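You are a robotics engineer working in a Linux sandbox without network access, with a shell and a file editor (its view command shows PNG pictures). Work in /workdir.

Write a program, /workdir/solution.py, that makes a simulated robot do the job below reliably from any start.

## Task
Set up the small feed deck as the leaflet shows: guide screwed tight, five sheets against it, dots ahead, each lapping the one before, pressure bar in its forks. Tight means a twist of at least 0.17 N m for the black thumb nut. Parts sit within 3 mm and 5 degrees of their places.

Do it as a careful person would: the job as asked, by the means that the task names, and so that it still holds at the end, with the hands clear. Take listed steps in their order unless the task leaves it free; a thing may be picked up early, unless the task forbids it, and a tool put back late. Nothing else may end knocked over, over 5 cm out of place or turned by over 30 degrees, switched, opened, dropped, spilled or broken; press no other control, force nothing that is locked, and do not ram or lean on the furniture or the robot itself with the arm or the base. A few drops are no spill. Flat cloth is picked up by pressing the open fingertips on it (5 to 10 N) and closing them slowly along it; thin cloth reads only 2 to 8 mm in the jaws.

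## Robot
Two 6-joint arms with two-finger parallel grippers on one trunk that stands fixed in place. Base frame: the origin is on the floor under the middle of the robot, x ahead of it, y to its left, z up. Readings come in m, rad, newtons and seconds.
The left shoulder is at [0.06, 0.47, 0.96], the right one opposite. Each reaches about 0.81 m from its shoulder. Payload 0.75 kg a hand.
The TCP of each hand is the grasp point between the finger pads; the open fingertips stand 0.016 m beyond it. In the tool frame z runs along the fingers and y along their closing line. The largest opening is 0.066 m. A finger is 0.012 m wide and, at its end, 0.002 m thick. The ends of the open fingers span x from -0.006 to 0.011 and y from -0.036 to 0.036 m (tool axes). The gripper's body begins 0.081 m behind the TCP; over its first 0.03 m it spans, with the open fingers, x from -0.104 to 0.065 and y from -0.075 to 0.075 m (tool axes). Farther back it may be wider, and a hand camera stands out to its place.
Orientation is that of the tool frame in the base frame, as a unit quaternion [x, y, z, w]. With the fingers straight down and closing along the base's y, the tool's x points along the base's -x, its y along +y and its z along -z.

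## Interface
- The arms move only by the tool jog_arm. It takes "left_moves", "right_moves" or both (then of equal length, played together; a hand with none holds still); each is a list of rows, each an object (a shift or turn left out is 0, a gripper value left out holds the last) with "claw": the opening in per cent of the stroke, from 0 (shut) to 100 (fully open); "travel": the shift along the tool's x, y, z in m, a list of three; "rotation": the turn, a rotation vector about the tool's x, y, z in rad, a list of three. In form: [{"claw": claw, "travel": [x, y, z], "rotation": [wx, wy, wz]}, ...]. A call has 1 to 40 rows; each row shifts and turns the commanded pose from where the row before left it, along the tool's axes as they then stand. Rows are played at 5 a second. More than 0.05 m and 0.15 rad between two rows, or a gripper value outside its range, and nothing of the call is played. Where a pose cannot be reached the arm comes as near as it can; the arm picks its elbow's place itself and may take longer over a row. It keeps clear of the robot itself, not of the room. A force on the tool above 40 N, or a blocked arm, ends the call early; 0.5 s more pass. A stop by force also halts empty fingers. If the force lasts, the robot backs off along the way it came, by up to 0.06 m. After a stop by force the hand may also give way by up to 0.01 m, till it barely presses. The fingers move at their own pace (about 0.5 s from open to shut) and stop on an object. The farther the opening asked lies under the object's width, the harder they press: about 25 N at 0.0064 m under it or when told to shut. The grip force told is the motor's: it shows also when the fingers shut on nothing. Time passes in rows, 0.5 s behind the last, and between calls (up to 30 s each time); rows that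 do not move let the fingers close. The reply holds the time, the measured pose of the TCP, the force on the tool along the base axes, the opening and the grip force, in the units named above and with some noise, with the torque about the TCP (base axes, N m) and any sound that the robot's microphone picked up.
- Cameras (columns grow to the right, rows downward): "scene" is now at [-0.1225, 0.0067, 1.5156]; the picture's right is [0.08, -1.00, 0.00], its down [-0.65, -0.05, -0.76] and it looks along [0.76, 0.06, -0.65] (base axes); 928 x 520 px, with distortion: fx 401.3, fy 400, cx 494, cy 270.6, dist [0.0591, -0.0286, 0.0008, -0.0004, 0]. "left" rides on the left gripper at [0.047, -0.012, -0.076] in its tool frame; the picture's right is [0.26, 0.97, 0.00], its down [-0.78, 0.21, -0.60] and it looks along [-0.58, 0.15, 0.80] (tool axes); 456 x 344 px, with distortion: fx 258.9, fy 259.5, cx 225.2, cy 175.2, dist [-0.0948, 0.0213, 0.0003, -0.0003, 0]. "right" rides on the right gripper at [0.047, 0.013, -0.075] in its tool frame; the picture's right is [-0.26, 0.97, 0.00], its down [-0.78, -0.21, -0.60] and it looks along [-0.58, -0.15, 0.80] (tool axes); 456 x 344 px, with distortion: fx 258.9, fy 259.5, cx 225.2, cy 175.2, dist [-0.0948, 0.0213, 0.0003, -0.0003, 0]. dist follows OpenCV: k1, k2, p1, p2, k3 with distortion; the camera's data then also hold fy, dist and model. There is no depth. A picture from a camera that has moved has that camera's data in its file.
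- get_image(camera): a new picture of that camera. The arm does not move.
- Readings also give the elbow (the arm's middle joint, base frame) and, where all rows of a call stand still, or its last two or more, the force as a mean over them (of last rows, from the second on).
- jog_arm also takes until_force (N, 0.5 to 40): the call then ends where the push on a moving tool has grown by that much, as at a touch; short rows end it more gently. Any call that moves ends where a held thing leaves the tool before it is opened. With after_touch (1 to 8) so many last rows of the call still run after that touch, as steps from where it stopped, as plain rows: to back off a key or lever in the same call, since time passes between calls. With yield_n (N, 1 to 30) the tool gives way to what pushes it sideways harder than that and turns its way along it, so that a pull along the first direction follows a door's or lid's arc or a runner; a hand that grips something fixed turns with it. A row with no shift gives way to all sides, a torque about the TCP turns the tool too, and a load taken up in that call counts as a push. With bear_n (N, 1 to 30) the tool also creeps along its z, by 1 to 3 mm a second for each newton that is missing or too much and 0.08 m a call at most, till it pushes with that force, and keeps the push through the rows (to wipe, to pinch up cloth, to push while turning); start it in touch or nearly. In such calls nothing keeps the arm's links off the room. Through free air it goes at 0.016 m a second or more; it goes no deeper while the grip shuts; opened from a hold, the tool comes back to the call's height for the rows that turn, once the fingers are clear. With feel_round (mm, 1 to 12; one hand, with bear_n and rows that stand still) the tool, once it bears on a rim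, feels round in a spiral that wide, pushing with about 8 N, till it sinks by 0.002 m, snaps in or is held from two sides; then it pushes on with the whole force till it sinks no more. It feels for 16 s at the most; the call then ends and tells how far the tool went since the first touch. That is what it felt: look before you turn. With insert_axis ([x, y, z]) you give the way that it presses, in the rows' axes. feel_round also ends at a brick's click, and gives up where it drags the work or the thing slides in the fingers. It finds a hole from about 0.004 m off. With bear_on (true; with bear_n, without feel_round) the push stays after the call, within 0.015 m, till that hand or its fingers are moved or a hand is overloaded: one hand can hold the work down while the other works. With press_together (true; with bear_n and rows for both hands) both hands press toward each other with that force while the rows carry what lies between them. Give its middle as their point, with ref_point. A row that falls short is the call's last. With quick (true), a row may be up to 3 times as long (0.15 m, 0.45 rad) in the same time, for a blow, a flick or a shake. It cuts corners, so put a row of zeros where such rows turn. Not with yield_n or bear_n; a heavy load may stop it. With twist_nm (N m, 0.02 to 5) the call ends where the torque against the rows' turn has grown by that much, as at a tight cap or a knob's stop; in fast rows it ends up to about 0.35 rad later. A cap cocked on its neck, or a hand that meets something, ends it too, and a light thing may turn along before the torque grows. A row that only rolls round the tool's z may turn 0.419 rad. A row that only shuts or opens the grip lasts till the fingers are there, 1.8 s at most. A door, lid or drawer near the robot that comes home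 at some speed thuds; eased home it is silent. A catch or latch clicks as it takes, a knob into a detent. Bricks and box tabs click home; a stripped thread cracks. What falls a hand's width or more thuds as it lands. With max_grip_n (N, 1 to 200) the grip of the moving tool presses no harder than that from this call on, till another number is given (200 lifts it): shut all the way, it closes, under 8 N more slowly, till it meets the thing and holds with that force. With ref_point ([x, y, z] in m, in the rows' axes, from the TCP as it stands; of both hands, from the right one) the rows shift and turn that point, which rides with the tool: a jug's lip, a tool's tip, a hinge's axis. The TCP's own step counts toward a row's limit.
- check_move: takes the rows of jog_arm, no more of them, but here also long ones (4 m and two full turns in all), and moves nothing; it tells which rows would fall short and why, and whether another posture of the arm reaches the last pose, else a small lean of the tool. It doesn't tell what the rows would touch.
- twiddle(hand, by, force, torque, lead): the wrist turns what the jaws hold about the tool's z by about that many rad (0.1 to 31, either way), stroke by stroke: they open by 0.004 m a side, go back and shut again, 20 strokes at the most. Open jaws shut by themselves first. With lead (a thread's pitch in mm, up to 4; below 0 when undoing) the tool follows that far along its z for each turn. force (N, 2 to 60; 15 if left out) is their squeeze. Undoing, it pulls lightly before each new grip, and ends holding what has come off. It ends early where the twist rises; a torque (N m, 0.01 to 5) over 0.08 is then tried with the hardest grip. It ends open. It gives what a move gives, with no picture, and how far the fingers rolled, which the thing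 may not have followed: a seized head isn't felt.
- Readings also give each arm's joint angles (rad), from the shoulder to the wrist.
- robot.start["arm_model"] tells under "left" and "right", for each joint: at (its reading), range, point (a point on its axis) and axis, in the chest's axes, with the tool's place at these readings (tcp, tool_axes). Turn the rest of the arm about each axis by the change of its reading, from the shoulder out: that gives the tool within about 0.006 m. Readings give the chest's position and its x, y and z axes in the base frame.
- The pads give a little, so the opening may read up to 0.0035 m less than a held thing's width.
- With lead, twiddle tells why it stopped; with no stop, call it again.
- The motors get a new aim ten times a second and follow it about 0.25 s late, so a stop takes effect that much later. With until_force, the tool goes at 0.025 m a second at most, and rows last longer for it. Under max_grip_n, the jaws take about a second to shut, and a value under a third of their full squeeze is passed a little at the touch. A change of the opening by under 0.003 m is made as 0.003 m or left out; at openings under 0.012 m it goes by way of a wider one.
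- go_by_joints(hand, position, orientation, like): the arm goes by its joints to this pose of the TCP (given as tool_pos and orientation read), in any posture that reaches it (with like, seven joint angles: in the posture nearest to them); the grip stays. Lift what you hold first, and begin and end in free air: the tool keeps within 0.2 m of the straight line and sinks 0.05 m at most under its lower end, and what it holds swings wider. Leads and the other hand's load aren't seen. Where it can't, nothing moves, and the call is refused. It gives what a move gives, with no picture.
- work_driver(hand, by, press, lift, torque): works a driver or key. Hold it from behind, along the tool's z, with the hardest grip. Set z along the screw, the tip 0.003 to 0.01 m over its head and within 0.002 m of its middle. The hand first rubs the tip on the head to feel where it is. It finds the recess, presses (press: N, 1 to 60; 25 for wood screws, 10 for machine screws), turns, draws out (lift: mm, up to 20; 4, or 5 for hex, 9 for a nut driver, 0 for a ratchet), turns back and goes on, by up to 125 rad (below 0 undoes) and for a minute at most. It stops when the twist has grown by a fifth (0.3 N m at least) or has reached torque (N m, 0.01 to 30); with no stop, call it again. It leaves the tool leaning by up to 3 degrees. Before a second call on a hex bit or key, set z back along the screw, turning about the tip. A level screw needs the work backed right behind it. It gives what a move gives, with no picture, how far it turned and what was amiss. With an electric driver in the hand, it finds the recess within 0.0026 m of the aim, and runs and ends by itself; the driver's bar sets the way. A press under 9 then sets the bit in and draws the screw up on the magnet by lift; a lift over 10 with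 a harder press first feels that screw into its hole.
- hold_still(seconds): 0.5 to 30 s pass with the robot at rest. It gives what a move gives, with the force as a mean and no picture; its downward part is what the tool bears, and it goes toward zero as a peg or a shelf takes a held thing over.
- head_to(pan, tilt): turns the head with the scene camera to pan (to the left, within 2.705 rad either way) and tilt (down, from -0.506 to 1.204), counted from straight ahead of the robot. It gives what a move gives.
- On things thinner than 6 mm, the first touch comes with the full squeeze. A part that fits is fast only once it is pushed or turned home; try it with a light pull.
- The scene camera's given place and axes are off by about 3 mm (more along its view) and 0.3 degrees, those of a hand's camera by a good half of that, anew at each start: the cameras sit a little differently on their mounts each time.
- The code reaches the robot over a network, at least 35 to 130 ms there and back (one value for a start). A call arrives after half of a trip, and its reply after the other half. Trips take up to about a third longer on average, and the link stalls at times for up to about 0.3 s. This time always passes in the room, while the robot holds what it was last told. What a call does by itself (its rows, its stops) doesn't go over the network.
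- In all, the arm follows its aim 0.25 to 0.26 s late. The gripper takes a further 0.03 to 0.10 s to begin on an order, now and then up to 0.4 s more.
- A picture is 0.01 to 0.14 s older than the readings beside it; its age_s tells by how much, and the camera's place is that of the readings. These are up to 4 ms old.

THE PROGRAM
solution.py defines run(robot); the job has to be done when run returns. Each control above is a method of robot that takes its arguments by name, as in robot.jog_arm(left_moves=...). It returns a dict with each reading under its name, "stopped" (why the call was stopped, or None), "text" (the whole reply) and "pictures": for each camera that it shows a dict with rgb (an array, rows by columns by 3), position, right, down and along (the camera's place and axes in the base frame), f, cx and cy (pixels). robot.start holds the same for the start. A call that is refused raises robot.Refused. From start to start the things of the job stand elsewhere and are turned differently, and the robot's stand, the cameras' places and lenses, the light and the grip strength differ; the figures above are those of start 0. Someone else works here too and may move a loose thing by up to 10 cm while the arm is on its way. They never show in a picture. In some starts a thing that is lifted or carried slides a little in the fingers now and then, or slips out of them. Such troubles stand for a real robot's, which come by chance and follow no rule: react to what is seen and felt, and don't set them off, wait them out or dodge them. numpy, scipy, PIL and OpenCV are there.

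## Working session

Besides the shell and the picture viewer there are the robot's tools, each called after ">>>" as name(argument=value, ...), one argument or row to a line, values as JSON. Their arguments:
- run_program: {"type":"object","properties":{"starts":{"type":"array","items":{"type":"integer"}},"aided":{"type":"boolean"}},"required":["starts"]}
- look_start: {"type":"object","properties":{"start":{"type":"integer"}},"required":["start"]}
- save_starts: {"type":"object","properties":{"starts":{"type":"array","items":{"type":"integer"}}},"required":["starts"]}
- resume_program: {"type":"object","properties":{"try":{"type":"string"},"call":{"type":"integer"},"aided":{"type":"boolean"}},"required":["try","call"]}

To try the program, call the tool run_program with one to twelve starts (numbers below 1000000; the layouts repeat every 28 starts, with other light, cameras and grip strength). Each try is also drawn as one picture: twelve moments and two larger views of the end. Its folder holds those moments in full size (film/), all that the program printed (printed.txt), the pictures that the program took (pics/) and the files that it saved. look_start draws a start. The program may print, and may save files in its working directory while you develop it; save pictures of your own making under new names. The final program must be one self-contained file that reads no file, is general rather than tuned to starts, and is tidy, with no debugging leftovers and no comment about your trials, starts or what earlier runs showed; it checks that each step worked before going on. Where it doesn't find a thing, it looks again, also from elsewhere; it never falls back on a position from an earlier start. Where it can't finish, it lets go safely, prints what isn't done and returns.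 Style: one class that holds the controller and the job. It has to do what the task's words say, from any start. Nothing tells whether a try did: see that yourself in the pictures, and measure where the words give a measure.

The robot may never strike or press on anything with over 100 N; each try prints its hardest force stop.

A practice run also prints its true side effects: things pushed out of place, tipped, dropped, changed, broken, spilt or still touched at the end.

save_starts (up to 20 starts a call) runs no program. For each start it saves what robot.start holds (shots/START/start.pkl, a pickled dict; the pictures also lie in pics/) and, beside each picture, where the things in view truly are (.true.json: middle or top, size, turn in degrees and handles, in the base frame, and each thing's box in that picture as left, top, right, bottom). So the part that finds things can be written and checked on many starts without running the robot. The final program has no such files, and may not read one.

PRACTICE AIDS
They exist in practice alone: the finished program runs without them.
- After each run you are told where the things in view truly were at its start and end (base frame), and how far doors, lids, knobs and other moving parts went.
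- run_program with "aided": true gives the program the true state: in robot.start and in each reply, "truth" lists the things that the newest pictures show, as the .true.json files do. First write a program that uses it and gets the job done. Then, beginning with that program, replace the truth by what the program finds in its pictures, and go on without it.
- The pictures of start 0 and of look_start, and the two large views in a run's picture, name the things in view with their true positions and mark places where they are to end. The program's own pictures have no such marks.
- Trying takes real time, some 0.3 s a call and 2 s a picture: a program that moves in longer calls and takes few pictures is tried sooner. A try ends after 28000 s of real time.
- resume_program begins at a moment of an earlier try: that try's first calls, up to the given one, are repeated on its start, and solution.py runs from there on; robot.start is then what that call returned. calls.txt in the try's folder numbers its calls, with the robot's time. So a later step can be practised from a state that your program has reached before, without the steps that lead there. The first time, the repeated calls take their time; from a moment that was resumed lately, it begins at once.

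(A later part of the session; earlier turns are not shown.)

View /workdir/v/m1.png

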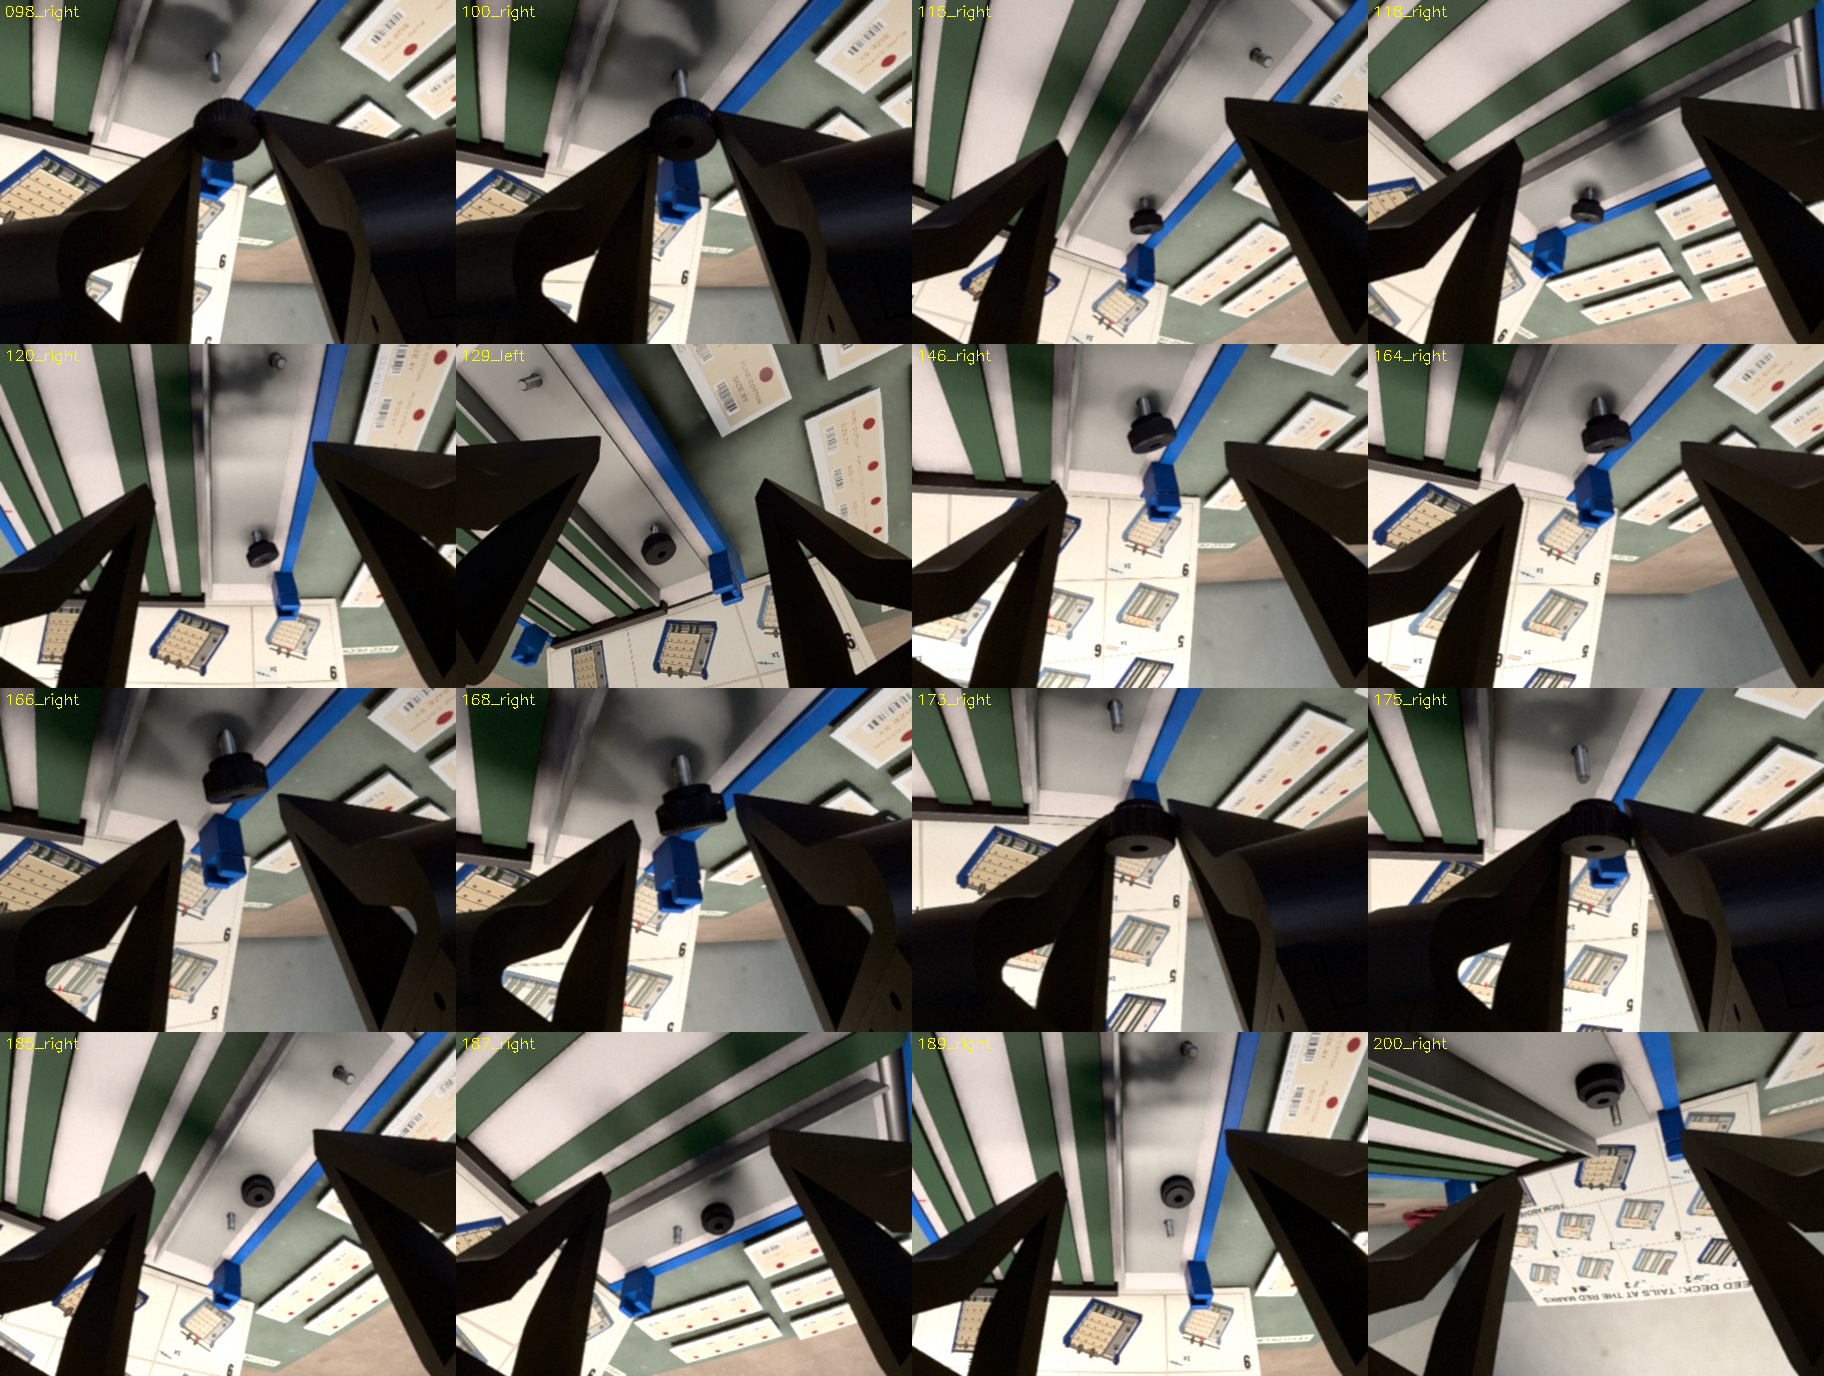

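View /workdir/v/m.png

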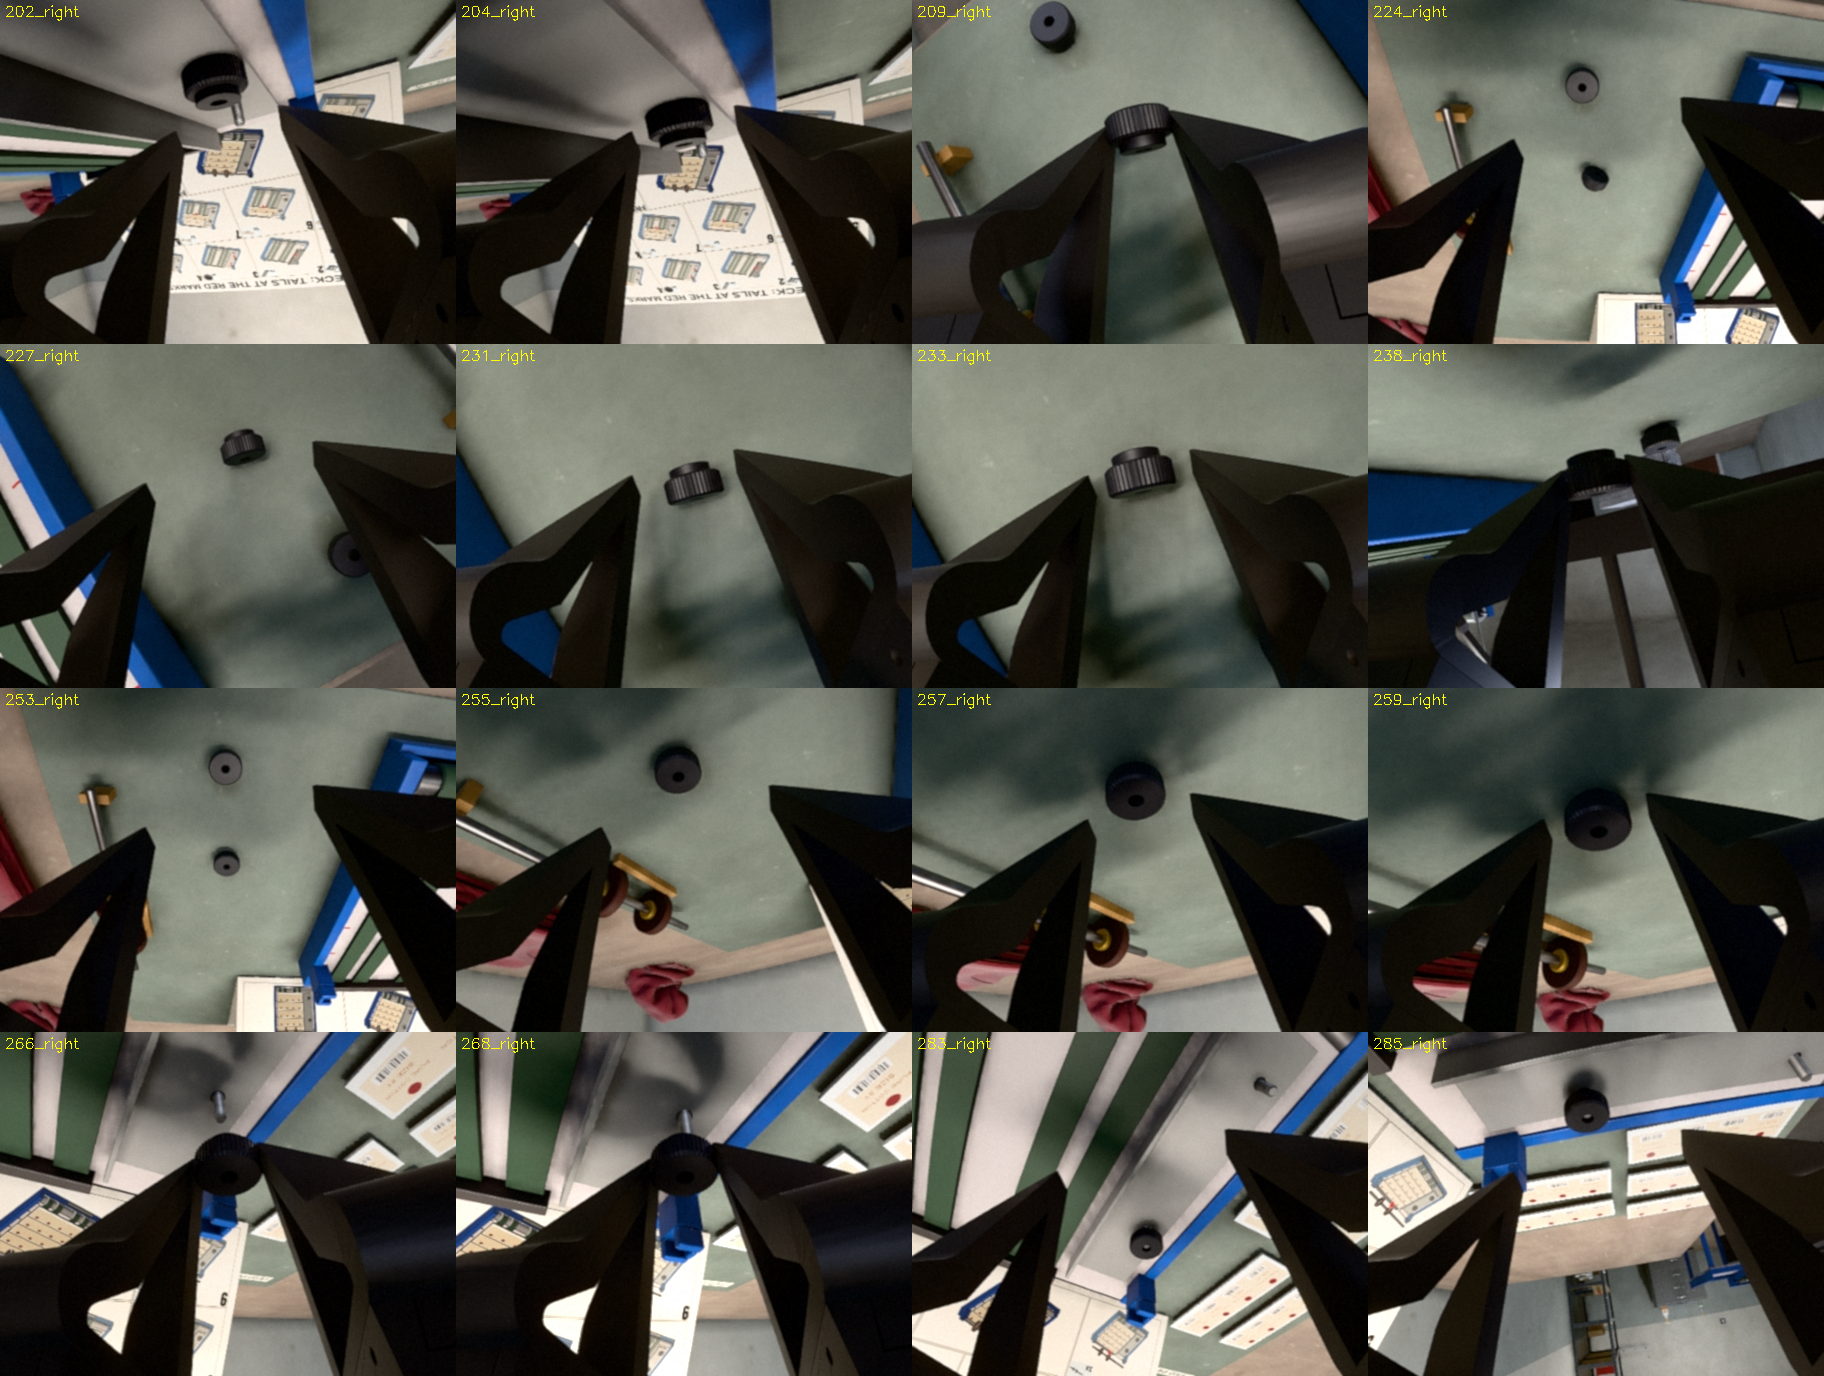

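```bash
cd /workdir; cmp solution.py old/v10/solution.py && cmp solution.py runs/085_start195/solution.py && echo same; cat core.py
```

```text
same
"""Sets up the small feed deck: guide, two thumb nuts, five lapped sheets, pressure bar.

Things are found by laying the edges of simple solid models onto the pictures. The deck serves as the landmark by
which the hands' cameras correct the arms' readings. Every step is checked, and tried anew after a setback.
"""
from types import SimpleNamespace

import cv2
import numpy as np
from scipy.optimize import linprog
from scipy.spatial.transform import Rotation

MM = 0.001
UP = np.array([0.0, 0.0, 1.0])


# ---------------------------------------------------------------- poses (4 x 4 matrices)

def turn(vector):
    return Rotation.from_rotvec(vector).as_matrix()


def turn_of(matrix):
    return Rotation.from_matrix(matrix[:3, :3]).as_rotvec()


def about(axis, angle):
    c, s = np.cos(angle), np.sin(angle)
    return np.array({'x': [[1, 0, 0], [0, c, -s], [0, s, c]], 'y': [[c, 0, s], [0, 1, 0], [-s, 0, c]],
                     'z': [[c, -s, 0], [s, c, 0], [0, 0, 1]]}[axis], float)


def frame(position=(0, 0, 0), axes=np.eye(3)):
    pose = np.eye(4)
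    pose[:3, :3], pose[:3, 3] = axes, position
    return pose


def inverse(pose):
    return frame(-pose[:3, :3].T @ pose[:3, 3], pose[:3, :3].T)


def carry(pose, points):
    return np.asarray(points) @ pose[:3, :3].T + pose[:3, 3]


def shifted(pose, shift):
    return frame(shift) @ pose


def nudged(pose, step, pivot):
    """The pose shifted by step[:3] and turned by step[3:] about a point, all in the outer axes."""
    axes = turn(step[3:])
    return frame(pivot + step[:3] - axes @ pivot, axes) @ pose


def moves_about(pivot, shifts, turns):
    moves = np.tile(np.eye(4), (len(shifts), 1, 1))
    moves[:, :3, :3] = turn(turns)
    moves[:, :3, 3] = pivot + shifts - moves[:, :3, :3] @ pivot
    return moves


def gap(pose, target):
    """Shift and turn, in the outer axes, that take a pose to a target."""
    return np.r_[target[:3, 3] - pose[:3, 3], turn_of(target[:3, :3] @ pose[:3, :3].T)]


def yaw_of(pose):
    return np.arctan2(pose[1, 0], pose[0, 0])


def is_level(pose):
    return pose[2, 2] > 0.99


def unit(vectors):
    return vectors / np.maximum(np.linalg.norm(vectors, axis=-1, keepdims=True), 1e-12)


def without_roll(solids, pose):
    """The pose of a thing; one that rolls about its own x is turned till its y is level."""
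    if solids[0].axis != 0:
        return pose
    across = unit(np.cross(UP, pose[:3, 0]))
    return frame(pose[:3, 3], np.c_[pose[:3, 0], across, np.cross(pose[:3, 0], across)])


# ---------------------------------------------------------------- shapes and their edges

def box(x, y, z, stuff):
    low, high = np.sort(np.array([x, y, z], float)).T * MM
    return SimpleNamespace(low=low, high=high, axis=None, stuff=stuff)


def rod(axis, middle, radius, span, stuff):
    """A cylinder along one of the axes; middle holds its other two coordinates."""
    limits = [(m - radius, m + radius) for m in middle]
    limits.insert(axis, span)
    solid = box(*limits, stuff)
    solid.axis = axis
    return solid


def edges_of(solid, eye, spacing):
    """Points along the edges and the outline of a solid, with their directions."""
    points, tangents = [], []
    size, middle = solid.high - solid.low, (solid.high + solid.low) / 2

    def line(start, axis):
        count = int(size[axis] / spacing + 0.37) + 1
        along = np.eye(3)[axis]
        points.append(start + np.outer(((np.arange(count) + 0.5) / count - 0.5) * size[axis], along))
        tangents.append(np.tile(along, (count, 1)))

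    if solid.axis is None:
        for axis in range(3):
            for signs in ((1, 1), (1, -1), (-1, 1), (-1, -1)):
                line(middle + np.insert(signs, axis, 0) * size / 2, axis)
    else:
        u, v, w = np.roll(np.eye(3), -solid.axis - 1, 0)
        radius = size @ u / 2
        count = int(9 * radius / spacing + 0.37) + 8
        angles = np.arange(count)[:, None] * 2 * np.pi / count
        for side in (-0.5, 0.5):
            points.append(middle + side * size * w + radius * (np.cos(angles) * u + np.sin(angles) * v))
            tangents.append(np.cos(angles) * v - np.sin(angles) * u)
        a, b = (eye - middle) @ u, (eye - middle) @ v
        for side in (-1, 1):
            angle = np.arctan2(b, a) + side * np.arccos(min(1.0, radius / max(np.hypot(a, b), 1e-9)))
            line(middle + radius * (np.cos(angle) * u + np.sin(angle) * v), solid.axis)
    return np.vstack(points), np.vstack(tangents)


def outline_of(solids, spacing):
    return np.vstack([edges_of(solid, UP, spacing)[0] for solid in solids])


def underside_of(solids):
    """Points on the faces of a part that look down, a little in from its ends and sides."""
    halves = np.abs(outline_of(solids, 1.0)[:, :2]).max(0) - 2.5 * MM
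    sweeps = [np.linspace(-half, half, 2 * int(half / (4 * MM)) + 3) for half in halves]
    grid = np.stack(np.meshgrid(*sweeps, [0.0]), -1)
    eye = -20 * UP
    rays = unit(grid.reshape(-1, 3) - eye)
    depth = cast([(solids, np.eye(4))], eye, rays)[0]
    return eye + depth[depth < np.inf, None] * rays[depth < np.inf]


def cast(bodies, eye, rays):
    """For each ray the nearest hit: distance, number of the solid, and how much its face looks up."""
    nearest = np.full(len(rays), np.inf)
    which, rise = np.full(len(rays), -1), np.zeros(len(rays))
    number = 0
    for solids, pose in bodies:
        origin, local = carry(inverse(pose), eye), rays @ pose[:3, :3]
        local = np.asfortranarray(np.where(np.abs(local) < 1e-9, 1e-9, local))
        for solid in solids:
            first, second = (solid.low - origin) / local, (solid.high - origin) / local
            enter, leave = np.minimum(first, second), np.maximum(first, second)
            hit = np.flatnonzero((enter.max(1) < np.minimum(leave.min(1), nearest)) & (leave.min(1) > 0))
            enter, leave, ray = enter[hit], leave[hit], local[hit]
            if solid.axis is None:
                near, far = enter.max(1), leave.min(1)
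                normal = -np.sign(ray) * (enter == near[:, None])
            else:
                across = 1 - np.eye(3)[solid.axis]
                offset, flat = (origin - (solid.low + solid.high) / 2) * across, ray * across
                radius = ((solid.high - solid.low) * across).max() / 2
                a, b = (flat ** 2).sum(1), flat @ offset
                root = np.sqrt(np.maximum(b * b - a * (offset @ offset - radius ** 2), 0))
                mantle = (-b - root) / a
                near, far = np.maximum(mantle, enter[:, solid.axis]), np.minimum((root - b) / a, leave[:, solid.axis])
                normal = np.where((near == mantle)[:, None], (offset + near[:, None] * flat) / radius,
                                  -np.sign(ray) * (1 - across))
            real = (near < far) & (near < nearest[hit]) & (near > 0)
            hit = hit[real]
            nearest[hit], which[hit], rise[hit] = near[real], number, normal[real] @ pose[2, :3]
            number += 1
    return nearest, which, rise


def screened(bodies, eye, points):
    """Which points some bodies hide from an eye."""
    return cast(bodies, eye, unit(points - eye))[0] < np.linalg.norm(points - eye, axis=1)


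def tops_under(bodies, points):
    """How high the topmost of some bodies reaches at each of these places."""
    eye = points.mean(0) + 20 * UP
    rays = unit(points - eye)
    return eye[2] + cast(bodies, eye, rays)[0] * rays[:, 2]


def distances(bodies, points):
    """How far each point lies outside the nearest of the bodies; below 0 inside."""
    nearest = np.full(len(points), np.inf)
    for solids, pose in bodies:
        low, high = np.array([s.low for s in solids]), np.array([s.high for s in solids])
        offsets = np.abs(carry(inverse(pose), points)[:, None] - (low + high) / 2)
        across = np.array([np.zeros(3) if s.axis is None else 1 - np.eye(3)[s.axis] for s in solids])
        radii = np.linalg.norm(offsets * across, axis=-1, keepdims=True)
        beyond = np.where(across > 0, radii, offsets) - (high - low) / 2
        outside = np.sqrt((np.maximum(beyond, 0) ** 2 * (1 - across / 2)).sum(-1))
        nearest = np.minimum(nearest, (outside + np.minimum(beyond.max(-1), 0)).min(1))
    return nearest


# ---------------------------------------------------------------- pictures

# Two convex pieces that cover a finger: x, distance outward from the pad, z (tool axes, mm).
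FINGER = ([(7, 0, 17), (-5, 0, 17), (7, 2, 17), (-5, 2, 17),
           (27, 0, -47), (25, 19, -45), (-17, 0, -66), (-17, 20, -66)],
          [(25, 2, -43), (25, 27, -43), (30, 2, -50), (30, 27, -50),
           (24, 2, -62), (24, 27, -62), (-15, 2, -66), (-15, 27, -66)])


def make_view(picture, pose=None):
    """A picture with its lens and the camera's pose (x to the right, y down, z ahead)."""
    if pose is None:
        axes = np.array([picture['right'], picture['down'], picture['along']]).T
        pose = frame(picture['position'], Rotation.from_matrix(axes).as_matrix())
    rgb = np.asarray(picture['rgb'], np.float32)
    return SimpleNamespace(rgb=rgb, smooth=cv2.GaussianBlur(rgb, (0, 0), 0.6), pose=pose, hidden=[], blurred={},
                           focal=np.array([picture['f'], picture.get('fy', picture['f'])]),
                           centre=np.array([picture['cx'], picture['cy']]),
                           dist=np.asarray(picture.get('dist', np.zeros(5)), float))


def hide_fingers(view, mount, opening):
    """Marks the part of a hand camera's picture that the fingers take up."""
    for piece in FINGER:
        for side in (-1, 1):
            corners = np.array(piece) * MM
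            corners[:, 1] = side * (corners[:, 1] + opening / 2)
            local = carry(inverse(mount), corners)
            hull = cv2.convexHull(np.float32(local[:, :2] / np.maximum(local[:, 2:], 0.003)))[:, 0]
            sides = unit(np.roll(hull, -1, 0) - hull)
            outward = np.c_[sides[:, 1], -sides[:, 0]]
            view.hidden.append((outward, (outward * hull).sum(1)))


def lens(view, flat):
    """Pixels of points on the camera's plane z = 1."""
    k1, k2, p1, p2, k3 = view.dist
    x, y = flat[..., 0], flat[..., 1]
    r2 = np.minimum(x * x + y * y, 3.0)
    gain = 1 + r2 * (k1 + r2 * (k2 + r2 * k3))
    bent = np.stack([x * gain + 2 * p1 * x * y + p2 * (r2 + 2 * x * x),
                     y * gain + p1 * (r2 + 2 * y * y) + 2 * p2 * x * y], -1)
    return bent * view.focal + view.centre


def flatten(view, points):
    local = carry(inverse(view.pose), points)
    return local[..., :2] / np.maximum(local[..., 2:], 1e-4)


def project(view, points):
    return lens(view, flatten(view, points))


def in_sight(view, points, margin=4):
    """Which points lie in the picture and beside the fingers; all in front, where hidden is None."""
    flat = flatten(view, points)
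    if view.hidden is None:
        return (flat ** 2).sum(-1) < 2.6
    pixels = lens(view, flat)
    seen = (np.all((pixels > margin) & (pixels < np.array(view.rgb.shape[1::-1]) - 1 - margin), -1)
            & ((flat ** 2).sum(-1) < 2.6))
    for outward, limits in view.hidden:
        seen &= (flat @ outward.T - limits).max(-1) > (margin + 2) / view.focal[0]
    return seen


def covered(view):
    """The pixels that the fingers take up."""
    rows, columns = view.rgb.shape[:2]
    bent = (np.stack(np.meshgrid(np.arange(0, columns, 4), np.arange(0, rows, 4)), -1) + 1.5 - view.centre) / view.focal
    flat = bent / (1 + view.dist[0] * (bent ** 2).sum(-1, keepdims=True))
    mask = np.zeros(flat.shape[:2], bool)
    for outward, limits in view.hidden:
        mask |= (flat @ outward.T - limits).max(-1) < 4 / view.focal[0]
    return cv2.resize(np.uint8(mask), (columns, rows), interpolation=cv2.INTER_NEAREST) > 0


def sample(image, pixels):
    spots = np.float32(pixels).reshape(len(pixels), -1, 2)
    values = cv2.remap(image, spots[..., 0], spots[..., 1], cv2.INTER_LINEAR, borderMode=cv2.BORDER_REPLICATE)
    return values.reshape(pixels.shape[:-1] + image.shape[2:])


def expected_edges(view, fitted, others, spacing):
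    """The edges of some bodies that should show in a view, with the colours on their two sides."""
    eye, bodies = view.pose[:3, 3], fitted + others
    parts, number = [], 0
    for solids, pose in fitted:
        local_eye = carry(inverse(pose), eye)
        for solid in solids:
            points, tangents = edges_of(solid, local_eye, spacing)
            parts.append((carry(pose, points), tangents @ pose[:3, :3].T, np.full(len(points), number)))
            number += 1
    points, tangents, owner = (np.concatenate(column) for column in zip(*parts))
    keep = in_sight(view, points)
    points, tangents, owner = points[keep], tangents[keep], owner[keep]
    rays, distance = unit(points - eye), np.linalg.norm(points - eye, axis=1)
    across = unit(np.cross(tangents, rays))
    depth, which, rise = (a.reshape(2, -1) for a in cast(
        bodies, eye, np.vstack([rays + across * 0.9 / view.focal[0], rays - across * 0.9 / view.focal[0]])))
    stuffs = np.array([s.stuff for solids, _ in bodies for s in solids] + ['any'])
    shade = np.where(stuffs[which] == 'alu', 0.9, 0.62 + 0.38 * np.clip(rise, 0, 1))
    colours = np.array([COLOURS[stuff] for stuff in stuffs], float)[which] * shade[..., None]
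    slack = 8 * distance / view.focal[0]
    keep = (np.any((which == owner) & (np.abs(depth - distance) < slack), 0) & np.all(depth > distance - slack, 0)
            & (np.linalg.norm(np.log(colours[0] / colours[1]), axis=1) > 0.4)
            & (np.linalg.norm(np.cross(tangents, rays), axis=1) > 0.25))
    points, tangents, across = points[keep], tangents[keep], across[keep]
    pixels = project(view, points)
    along = unit(project(view, points + 1e-4 * tangents) - pixels)
    normals = np.c_[-along[:, 1], along[:, 0]]
    normals *= np.sign(((project(view, points + 1e-4 * across) - pixels) * normals).sum(1))[:, None]
    return SimpleNamespace(points=points, tangents=tangents, across=across, pixels=pixels, normals=normals,
                           outer=colours[0][keep], inner=colours[1][keep])


def likeness(ratio, wanted):
    """How well a step in log colour fits the expected one, from 0 to 1."""
    size, wanted_size = np.linalg.norm(ratio, axis=-1), np.linalg.norm(wanted, axis=-1)
    cosine = (ratio * wanted).sum(-1) / np.maximum(size * wanted_size, 1e-6)
    share = size / wanted_size
    return np.clip((cosine - 0.6) / 0.3, 0, 1) * np.clip(np.minimum(2.2 * share - 0.2, 4.5 - share), 0, 1)


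def find_edges(view, edges, reach):
    """How far along its normal each expected edge lies in the picture, and how sure that is."""
    steps = np.arange(-reach - 2, reach + 2.1, 0.5)
    along = np.c_[-edges.normals[:, 1], edges.normals[:, 0]]
    lines = edges.pixels[:, None] + steps[:, None] * edges.normals[:, None]
    profile = sum(sample(view.smooth, lines + side * along[:, None]) for side in (-0.8, 0, 0.8)) / 3
    wanted = np.log((edges.outer + 8) / (edges.inner + 8))[:, None]
    fit = likeness(np.log((profile[:, 6:] + 8) / (profile[:, :-6] + 8)), wanted)[:, 1:-1]
    slope = np.einsum('nkc,nc->nk', profile[:, 4:-2] - profile[:, 2:-4], unit(edges.outer - edges.inner))
    before, here, after = slope[:, :-2], slope[:, 1:-1], slope[:, 2:]
    steps = steps[4:-4]
    score = fit * ((here >= before) & (here > after) & (here > 1.5))
    strength = here * score
    score = score * np.sqrt(np.maximum(strength, 0) / np.maximum(strength.max(1, keepdims=True), 1e-6))
    best = np.argmax(score * (1 - 0.5 * (steps / reach) ** 2), 1)
    pick = np.arange(len(best)), best
    shift = 0.25 * (before[pick] - after[pick]) / np.minimum(before[pick] - 2 * here[pick] + after[pick], -1e-6)
    return steps[best] + np.clip(shift, -0.25, 0.25), score[pick]


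def edge_slopes(view, edges, pivot):
    """How each edge moves along its normal when its body is shifted, or turned about a point."""
    pull = np.stack([((project(view, edges.points + 1e-5 * axis) - edges.pixels) * edges.normals).sum(1) / 1e-5
                     for axis in np.eye(3)], 1)
    return np.c_[pull, np.cross(edges.points - pivot, pull)]


def edge_votes(view, edges, moves, width):
    """For each of many moves (4 x 4) of the expected edges, how well the picture agrees, from 0 to 1."""
    few = np.linspace(0, len(edges.points) - 1, min(200, len(edges.points))).astype(int)
    if width not in view.blurred:
        view.blurred[width] = np.log(cv2.GaussianBlur(view.rgb, (0, 0), 0.45 * width) + 8), np.float32(~covered(view))
    image, free = view.blurred[width]
    wanted = 0.8 * np.log((edges.outer[few] + 8) / (edges.inner[few] + 8))
    distance = np.linalg.norm(edges.points[few] - view.pose[:3, 3], axis=1)
    span = edges.across[few] * distance[:, None] * width / view.focal[0]
    points = np.float32(np.vstack([edges.points[few] + span, edges.points[few] - span]))
    rows, columns = view.rgb.shape[:2]
    votes = []
    for chunk in np.array_split(np.float32(inverse(view.pose) @ moves), 1 + len(moves) // 1000):
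        local = points @ chunk[:, :3, :3].transpose(0, 2, 1) + chunk[:, None, :3, 3]
        pixels = lens(view, local[..., :2] / np.maximum(local[..., 2:], 0.01))
        outer, inner = np.split(sample(image, pixels), 2, 1)
        seen = sample(free, pixels) * np.all((pixels > 0) & (pixels < (columns - 1, rows - 1)), -1)
        seen = np.minimum(*np.split(seen, 2, 1))
        agreement = np.clip(1 - np.linalg.norm(outer - inner - wanted, axis=-1) / np.linalg.norm(wanted, axis=1), 0, 1)
        votes.append((agreement * seen).sum(1) / np.maximum(seen.sum(1), 0.7 * len(few)))
    return np.concatenate(votes)


def fit_edges(view, fitted, others, pivot, spread, reaches=(6, 4, 2.5, 2), spacing=3 * MM, step=None, along=False):
    """The shift and turn about a point that lay the edges of some bodies onto those in the picture.

    spread is the covariance of that step before the picture is taken into account. With along,
    the other bodies move too, as when it is the camera whose pose is in doubt.
    """
    step = np.zeros(6) if step is None else step.copy()
    stiffness = np.linalg.inv(spread)
    for reach in reaches:
        moved, rest = ([(solids, nudged(pose, step, pivot)) for solids, pose in group] for group in (fitted, others))
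        edges = expected_edges(view, moved, rest if along else others, spacing)
        if len(edges.points) < 8:
            return SimpleNamespace(step=step, spread=spread, share=0.0, count=0, good=[])
        offsets, sureness = find_edges(view, edges, reach)
        slopes = edge_slopes(view, edges, pivot + step[:3])
        change = np.zeros(6)
        for scale in reach * np.array([1.2, 0.9, 0.7, 0.6, 0.5]):
            misses = offsets - slopes @ change
            weights = sureness / (1 + (misses / (0.6 * scale)) ** 2) ** 2
            weights = weights / (0.5 ** 2 * max(1.0, weights.sum() / 40))
            firmness = slopes.T @ (slopes * weights[:, None]) + stiffness
            change = np.linalg.solve(firmness, slopes.T @ (weights * offsets) - stiffness @ step)
        step = np.r_[step[:3] + change[:3], turn_of(turn(change[3:]) @ turn(step[3:]))]
    good = (sureness > 0.25) & (np.abs(offsets - slopes @ change) < 1.2)
    return SimpleNamespace(step=step, spread=np.linalg.inv(firmness), share=good.mean(), count=int(good.sum()),
                           good=good, edges=edges)


def search_aim(view, fitted, others, angle):
    """The turn about the camera, up to this angle, that lays some bodies roughly onto the picture."""
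    edges = expected_edges(view, fitted, others, 6 * MM)
    if len(edges.points) < 8:
        return np.zeros(3)
    sweeps = [np.arange(-int(angle / pace), int(angle / pace) + 1) * pace for pace in (0.012, 0.012, 0.03)]
    turns = np.stack(np.meshgrid(*sweeps), -1).reshape(-1, 3) @ view.pose[:3, :3].T
    turns = turns[np.linalg.norm(turns, axis=1) < 1.15 * angle]
    votes = edge_votes(view, edges, moves_about(view.pose[:3, 3], np.zeros_like(turns), turns), 3.0)
    return turns[np.argmax(votes * (1 - 0.1 * (turns ** 2).sum(1) / angle ** 2))]


def is_near(view, pose):
    return np.linalg.norm(pose[:3, 3] - view.pose[:3, 3]) < 0.5


def search_level(view, solids, pose, ground, span, yaws, taken=(), width=None):
    """The better poses, each with its vote, of a thing that may have been shifted level by up to span, and turned.

    Its middle lies neither on nor behind any of the bodies in taken.
    """
    origin, width = pose[:3, 3], width or (3.0 if is_near(view, pose) else 1.5)
    pace = 1.1 * width * np.linalg.norm(origin - view.pose[:3, 3]) / view.focal[0]
    sweeps = [np.arange(-int(extent / pace), int(extent / pace) + 1) * pace for extent in span]
    shifts = np.stack(np.meshgrid(*sweeps, [0.0]), -1).reshape(-1, 3)
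    middles = origin + shifts
    shifts = shifts[(distances(taken, middles) > 6 * MM) & (np.abs(flatten(view, middles)) < 1.3).all(1)
                    & ~screened(taken, view.pose[:3, 3], middles + 0.01 * UP)]
    bare = SimpleNamespace(**{**vars(view), 'hidden': None})
    found = []
    for yaw in yaws if len(shifts) else ():
        turned = nudged(pose, np.r_[0, 0, 0, 0, 0, yaw], origin)
        edges = expected_edges(bare, [(solids, turned)], ground, 4 * MM)
        if len(edges.points) >= 8:
            votes = edge_votes(view, edges, moves_about(origin, shifts, np.zeros_like(shifts)), width)
            found += [(votes[i], shifted(turned, shifts[i])) for i in np.argsort(-votes)[:1 + len(votes) // 50]]
    return found


def likeliest(found, count):
    """Of some poses with their votes, the best that lie apart."""
    picked = []
    for _, pose in sorted(found, key=lambda pair: -pair[0]):
        if len(picked) < count and all(np.linalg.norm(pose[:3, 3] - other[:3, 3]) > 0.022 for other in picked):
            picked.append(pose)
    return picked
```

```bash
cd /workdir && cat shapes.py arm.py
```

```text
# ---------------------------------------------------------------- the parts (mm, in their own frames)

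# Colours under neutral light; only their ratios count. 'any' makes no edges.
COLOURS = dict(bed=(215, 205, 200), belt=(58, 80, 50), blue=(22, 80, 160), stop=(66, 58, 56), mat=(108, 120, 102),
               steel=(70, 68, 66), red=(195, 60, 55), alu=(160, 155, 150), nut=(42, 40, 40), paper=(236, 225, 205),
               dot=(145, 35, 32), rubber=(75, 42, 32), brass=(170, 128, 50), black=(12, 12, 12), any=(np.nan,) * 3)

# Deck: origin on the board under its middle, x along the feed, y to the left.
BED, BELT, STUD_TOP, FORK_TOP = 37.0, 41.1, 55.0, 75.0
STUDS = ((47.4, 90), (-77.6, 90))
TAILS = tuple(73.1 - 45 * i for i in range(5))
FORK_X = 107.3
DECK = ([box((-115, 141.5), (-117.5, 117.5), (22, BED), 'bed'),
         box((128.4, 138.4), (-115.6, 45.6), (BED, 48.7), 'stop'),
         box((-144.3, -138.7), (-130, 130), (3, 22.8), 'blue'),
         rod(1, (-124, BED - 11), 11, (-117.5, 117.5), 'any')]
        + [box((-122, 128.4), (y - 9.95, y + 9.95), (BED, BELT), 'belt') for y in (32, 0, -60, -92)]
        + [box((-138.7, 145.2), (side * 117.5, side * 130.2), (3, BED), 'blue') for side in (1, -1)]
        + [box((95.9, 118.6), (side * 112.5, side * 129.5), (BED, FORK_TOP), 'blue') for side in (1, -1)]
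        + [rod(2, stud, 2.95, (BED, STUD_TOP), 'steel') for stud in STUDS]
        + [box((x - 0.8, x + 0.8), (-117.5, -110.5), (BED, BED + 0.05), 'red') for x in TAILS])
DECK_BLOCK = [box((-144.3, 145.2), (-130.2, 130.2), (0, BED), 'any')]

# The board, the table under it, and where that ends toward the robot.
BOARD = [box((-175, 385), (-400, 400), (-6, 0), 'mat'), box((-2000, 2000), (-2000, 2000), (-40, -6), 'any')]
TABLE_EDGE = -197.0

# Guide: origin under its middle, the wall on its right. On the bed, the wall's shadow blurs its edges.
WALL_Y, WALL_TOP, PLATE = -26.0, 21.0, 3.0
HOLES = ((45, 11.5), (-80, 11.5))
GUIDE = ([box((-109.8, 109.8), (-24.5, 27.4), (0, PLATE), 'alu'),
          box((-109.8, 109.8), (-27.4, -24.5), (0, WALL_TOP), 'alu')]
         + [rod(2, hole, 3.5, (PLATE, PLATE + 0.05), 'belt') for hole in HOLES])
FITTED_GUIDE = [GUIDE[0], box((-109.8, 109.8), (-27.4, -24.5), (0, WALL_TOP), 'any')]

# Nut: origin in the middle of its underside.
NUT_HEIGHT = 14.0
NUT = [rod(2, (0, 0), 12, (4.3, NUT_HEIGHT), 'nut'), rod(2, (0, 0), 8.5, (0, 4.3), 'nut'),
       rod(2, (0, 0), 3.35, (NUT_HEIGHT, NUT_HEIGHT + 0.05), 'black')]

# A nut that has fallen onto its head; and one on its rim, with the origin in its head and the collar toward x.
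UPTURNED_NUT = [rod(2, (0, 0), 12, (0, 9.7), 'nut'), rod(2, (0, 0), 8.5, (9.7, NUT_HEIGHT), 'nut'), NUT[2]]
TIPPED_NUT = [rod(0, (0, 0), 12, (-4.85, 4.85), 'nut'), rod(0, (0, 0), 8.5, (4.85, 9.15), 'nut'),
              rod(0, (0, 0), 3.35, (-4.9, 9.2), 'black')]

# Sheet: origin in the middle of its underside, x along it, the dots on its left.
SHEET_THICKNESS, SHEET_HALF_WIDTH = 2.6, 27.2
SHEET = ([box((-80.2, 80.2), (-SHEET_HALF_WIDTH, SHEET_HALF_WIDTH), (0, SHEET_THICKNESS), 'paper')]
         + [rod(2, (x, 17), 4.1, (SHEET_THICKNESS, SHEET_THICKNESS + 0.05), 'dot') for x in (-57, -19, 19, 57)])
STAND = [box((x - 4, x + 4), (-18, 18), (0, 8.6), 'any') for x in (-55, 55)]

# Bar: origin in the middle of its shaft, x along it toward the short end.
BAR = ([rod(0, (0, 0), 4, (-122, 122), 'steel')]
       + [rod(0, (0, 0), 21.5, (x - 5, x + 5), 'rubber') for x in (0, 60)]
       + [rod(0, (0, 0), 8, (x - 9, x + 9), 'brass') for x in (0, 60)])

# The room: about how high the board lies, and the plate that the arms stand on (base frame, m).
TABLE_HEIGHT = 0.74
PLATE_FRONT, PLATE_TOP = 0.18, 0.828
ARM_PLATE = [box((-300, 1000 * PLATE_FRONT), (-610, 610), (780, 1000 * PLATE_TOP), 'any')], np.eye(4)

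# Leaflet: it leans back from this pose in the deck's frame.
LEAFLET = [box((0, 20), (-212, 212), (0, 330), 'paper')], frame([0.182, 0, 0], about('y', 0.63))

# Where the parts belong on the deck (mm), how much thread a nut runs down, and twists for it (N m).
SHEET_Y, SHEET_STEP = -29.8, 45.0
THREAD, SNUG, TIGHT, AMPLE = 6.3, 0.13, 0.18, 0.37
STAGING_COST, CLEARLY = 4.0, 0.13
ATTEMPTS, REPEATS = 14, 6
WHOLE_BOARD = (0.22, 0.45)


# ---------------------------------------------------------------- the arms

DOWN = np.diag([-1.0, 1.0, -1.0])
FULL_OPENING = 0.066
PAD = np.array([2, 0, 10]) * MM
WRIST_REACH = 0.594
JOINT_LOW = np.array([-3.0, -1.75, 0.3, -2.0, 0.25, -2.95])
JOINT_HIGH = np.array([3.0, 1.19, 2.95, 2.0, 2.12, 2.95])
JOINT_PLAY = np.array([0.0045, 0.011, 0.0075, 0.003, 0.003, 0.008])
SAG = np.array([0, -0.02, -0.006, 0, 0, 0])
FREE_FORCE = (24, 24, 16)
JOINT_LEVER = np.array([0.5, 0.55, 0.35, 0.2, 0.2, 0.06])

# Lines on the outline of an open finger (tool axes, mm): for the one farther from the camera, and the nearer one.
OUTLINE = ((((-2.86, 33, 12), (-14.17, 33, -42)), ((0, 33, 16.42), (7, 33, 16.41)),
            ((9.3, 33.24, 13), (17.2, 48.86, -25))),
           (((-1.62, 33, 12), (-6.46, 33, -42)), ((0, 33, 15.39), (7, 33, 15.05)),
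            ((9.3, 34.63, 13), (17.2, 50.14, -25))))


def shoulder_of(side):
    return np.array([0.06, -0.47 * side, 0.96])


def forward(side, joints):
    """The tool's pose at these joint angles, and how it shifts and turns with each of them."""
    shoulder = shoulder_of(side)
    upper = about('z', side * joints[0]) @ about('y', joints[1])
    fore = upper @ about('y', joints[2])
    rolled = fore @ about('z', side * joints[3])
    hand = rolled @ about('y', joints[4]) @ about('z', side * joints[5])
    elbow = shoulder + upper @ [0.06, 0, 0.3]
    wrist = elbow + 0.3 * fore[:, 2]
    tool = wrist + 0.2 * hand[:, 2]
    axes = np.array([side * UP, upper[:, 1], upper[:, 1], side * fore[:, 2], rolled[:, 1], side * hand[:, 2]])
    levers = tool - np.array([shoulder, shoulder, elbow, wrist, wrist, wrist])
    return frame(tool, hand), np.c_[np.cross(axes, levers), axes].T


def wrist_of(side, pose):
    return pose[:3, 3] - 0.2 * pose[:3, 2] - shoulder_of(side)


def joints_for(side, pose):
    wrist, upper, crank = wrist_of(side, pose), np.hypot(0.3, 0.06), np.arctan2(0.06, 0.3)
    heading = np.arctan2(wrist[1], wrist[0])
    bend = np.arccos(np.clip((wrist @ wrist - upper ** 2 - 0.09) / (0.6 * upper), -1, 1))
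    lean = np.arctan2(np.hypot(*wrist[:2]), wrist[2]) - np.arctan2(0.3 * np.sin(bend), upper + 0.3 * np.cos(bend))
    hand = (about('z', heading) @ about('y', lean + bend)).T @ pose[:3, :3]
    return np.array([side * heading, lean - crank, bend + crank, side * np.arctan2(hand[1, 2], hand[0, 2]),
                     np.arccos(np.clip(hand[2, 2], -1, 1)), side * np.arctan2(hand[2, 1], -hand[2, 0])])


def drawn_in(side, pose, limit):
    """The pose, moved level toward the shoulder as far as needed to reach it."""
    wrist = wrist_of(side, pose)
    excess = np.hypot(*wrist[:2]) - np.sqrt(limit ** 2 - wrist[2] ** 2)
    return shifted(pose, -max(excess, 0) * unit(wrist * [1, 1, 0]))


def tool_axes(heading, pitch=0.0, roll=0.0):
    """Fingers down, then pitched ahead and rolled to the left, for a hand that faces this heading."""
    return about('z', heading) @ about('x', roll) @ about('y', -pitch) @ DOWN


def way_out(tool):
    """The direction nearest to straight up in which the fingers slide off what is between them."""
    return unit(UP - tool[2, 1] * tool[:3, 1])


def between(start, end, pace, turn_pace=0.12):
    """Poses at even steps on the straight way to the end."""
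    step = gap(start, end)
    count = int(max(np.linalg.norm(step[:3]) / pace, np.linalg.norm(step[3:]) / turn_pace)) + 1
    return [nudged(start, step * (i + 1) / count, start[:3, 3]) for i in range(count)]


def hand_points(opening):
    """Points on the hand (tool axes), and how far each should keep from things."""
    points = []
    for z in (16, 12, 8, 3, -3, -10, -18, -28, -38, -48, -58, -66):
        back, front = np.interp(-z, (-16, 66), (-5, -17)), np.interp(-z, (-16, 25, 50, 66), (9, 18, 30, 24))
        thickness = np.interp(-z, (-16, 25, 45), (2, 16, 27))
        points += [(x, side * (opening / MM / 2 + y), z) for x in np.linspace(back, front, 5)
                   for y in (0, thickness) for side in (-1, 1)]
    points += [(x, y, z) for x in (-30, 0, 30) for y in np.arange(-75, 76, 15) for z in (-81, -100)]
    points += [(x, y, z) for x in (-104, -70, 48, 65) for y in (-30, -10, 10, 30) for z in (-81, -111)]
    points += [(x, y, z) for x in (-35, 35) for y in (-35, 35) for z in (-140, -170, -200)]
    points = np.array(points) * MM
    return points, np.interp(-points[:, 2], (-0.016, 0.02, 0.08), (0.8 * MM, 3 * MM, 6 * MM))


OPEN_HAND = hand_points(FULL_OPENING)[0]
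SHUT_TIPS = np.array([(x, side * (2 + 0.34 * up), 16 - up) for up in np.arange(0, 12, 0.5) for side in (-1, 1)
                      for x in np.linspace(-5 - 0.15 * up, 9 + 0.22 * up, 21)]) * MM


def grip_at(x, y, floor, heading, pitch):
    """The tool's pose with the pads at a place (mm) and the fingertips down to a level; angles in degrees."""
    axes = tool_axes(np.radians(heading), np.radians(pitch))
    height = floor + 6 * abs(axes[2, 2]) + 7 * abs(axes[2, 0])
    return frame(np.array([x, y, height]) * MM - axes @ PAD, axes)


def outline_edges(view, tool, near_side):
    """The open fingers' outline as expected edges."""
    points, pixels, normals = [], [], []
    for side in (-1, 1):
        middle = project(view, carry(tool, np.array([5, 36 * side, -5]) * MM))
        for ends, count in zip(OUTLINE[int(side == near_side)], (16, 5, 12)):
            line = carry(tool, np.linspace(*np.array(ends) * [1, side, 1] * MM, count))
            spots = project(view, line)
            normal = unit(np.gradient(spots, axis=0))[:, ::-1] * [-1, 1]
            points.append(line), pixels.append(spots)
            normals.append(normal * np.sign(((spots - middle) * normal).sum()))
    shade = np.ones((sum(map(len, points)), 3))
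    return SimpleNamespace(points=np.vstack(points), pixels=np.vstack(pixels), normals=np.vstack(normals),
                           outer=110 * shade, inner=30 * shade)


def mount_from_fingers(views, mount):
    """Where the camera truly sits on the tool, from pictures that show the open fingers."""
    mount = mount.copy()
    for reach in (14, 10, 6, 4, 3, 2):
        firmness, pull = np.eye(3) / (3 * MM) ** 2, np.zeros(3)
        for view in views:
            view = SimpleNamespace(**{**vars(view), 'pose': mount})
            edges = outline_edges(view, np.eye(4), np.sign(mount[1, 3]))
            offsets, sureness = find_edges(view, edges, reach)
            slopes = edge_slopes(view, edges, np.zeros(3))[:, :3]
            weights = sureness / (1 + (offsets / (0.5 * reach)) ** 2) ** 2 * (edges.pixels[:, 1] < len(view.rgb) - 5)
            firmness += slopes.T @ (slopes * weights[:, None])
            pull += slopes.T @ (weights * offsets)
        mount[:3, 3] -= np.linalg.solve(firmness, pull)
    return mount
```

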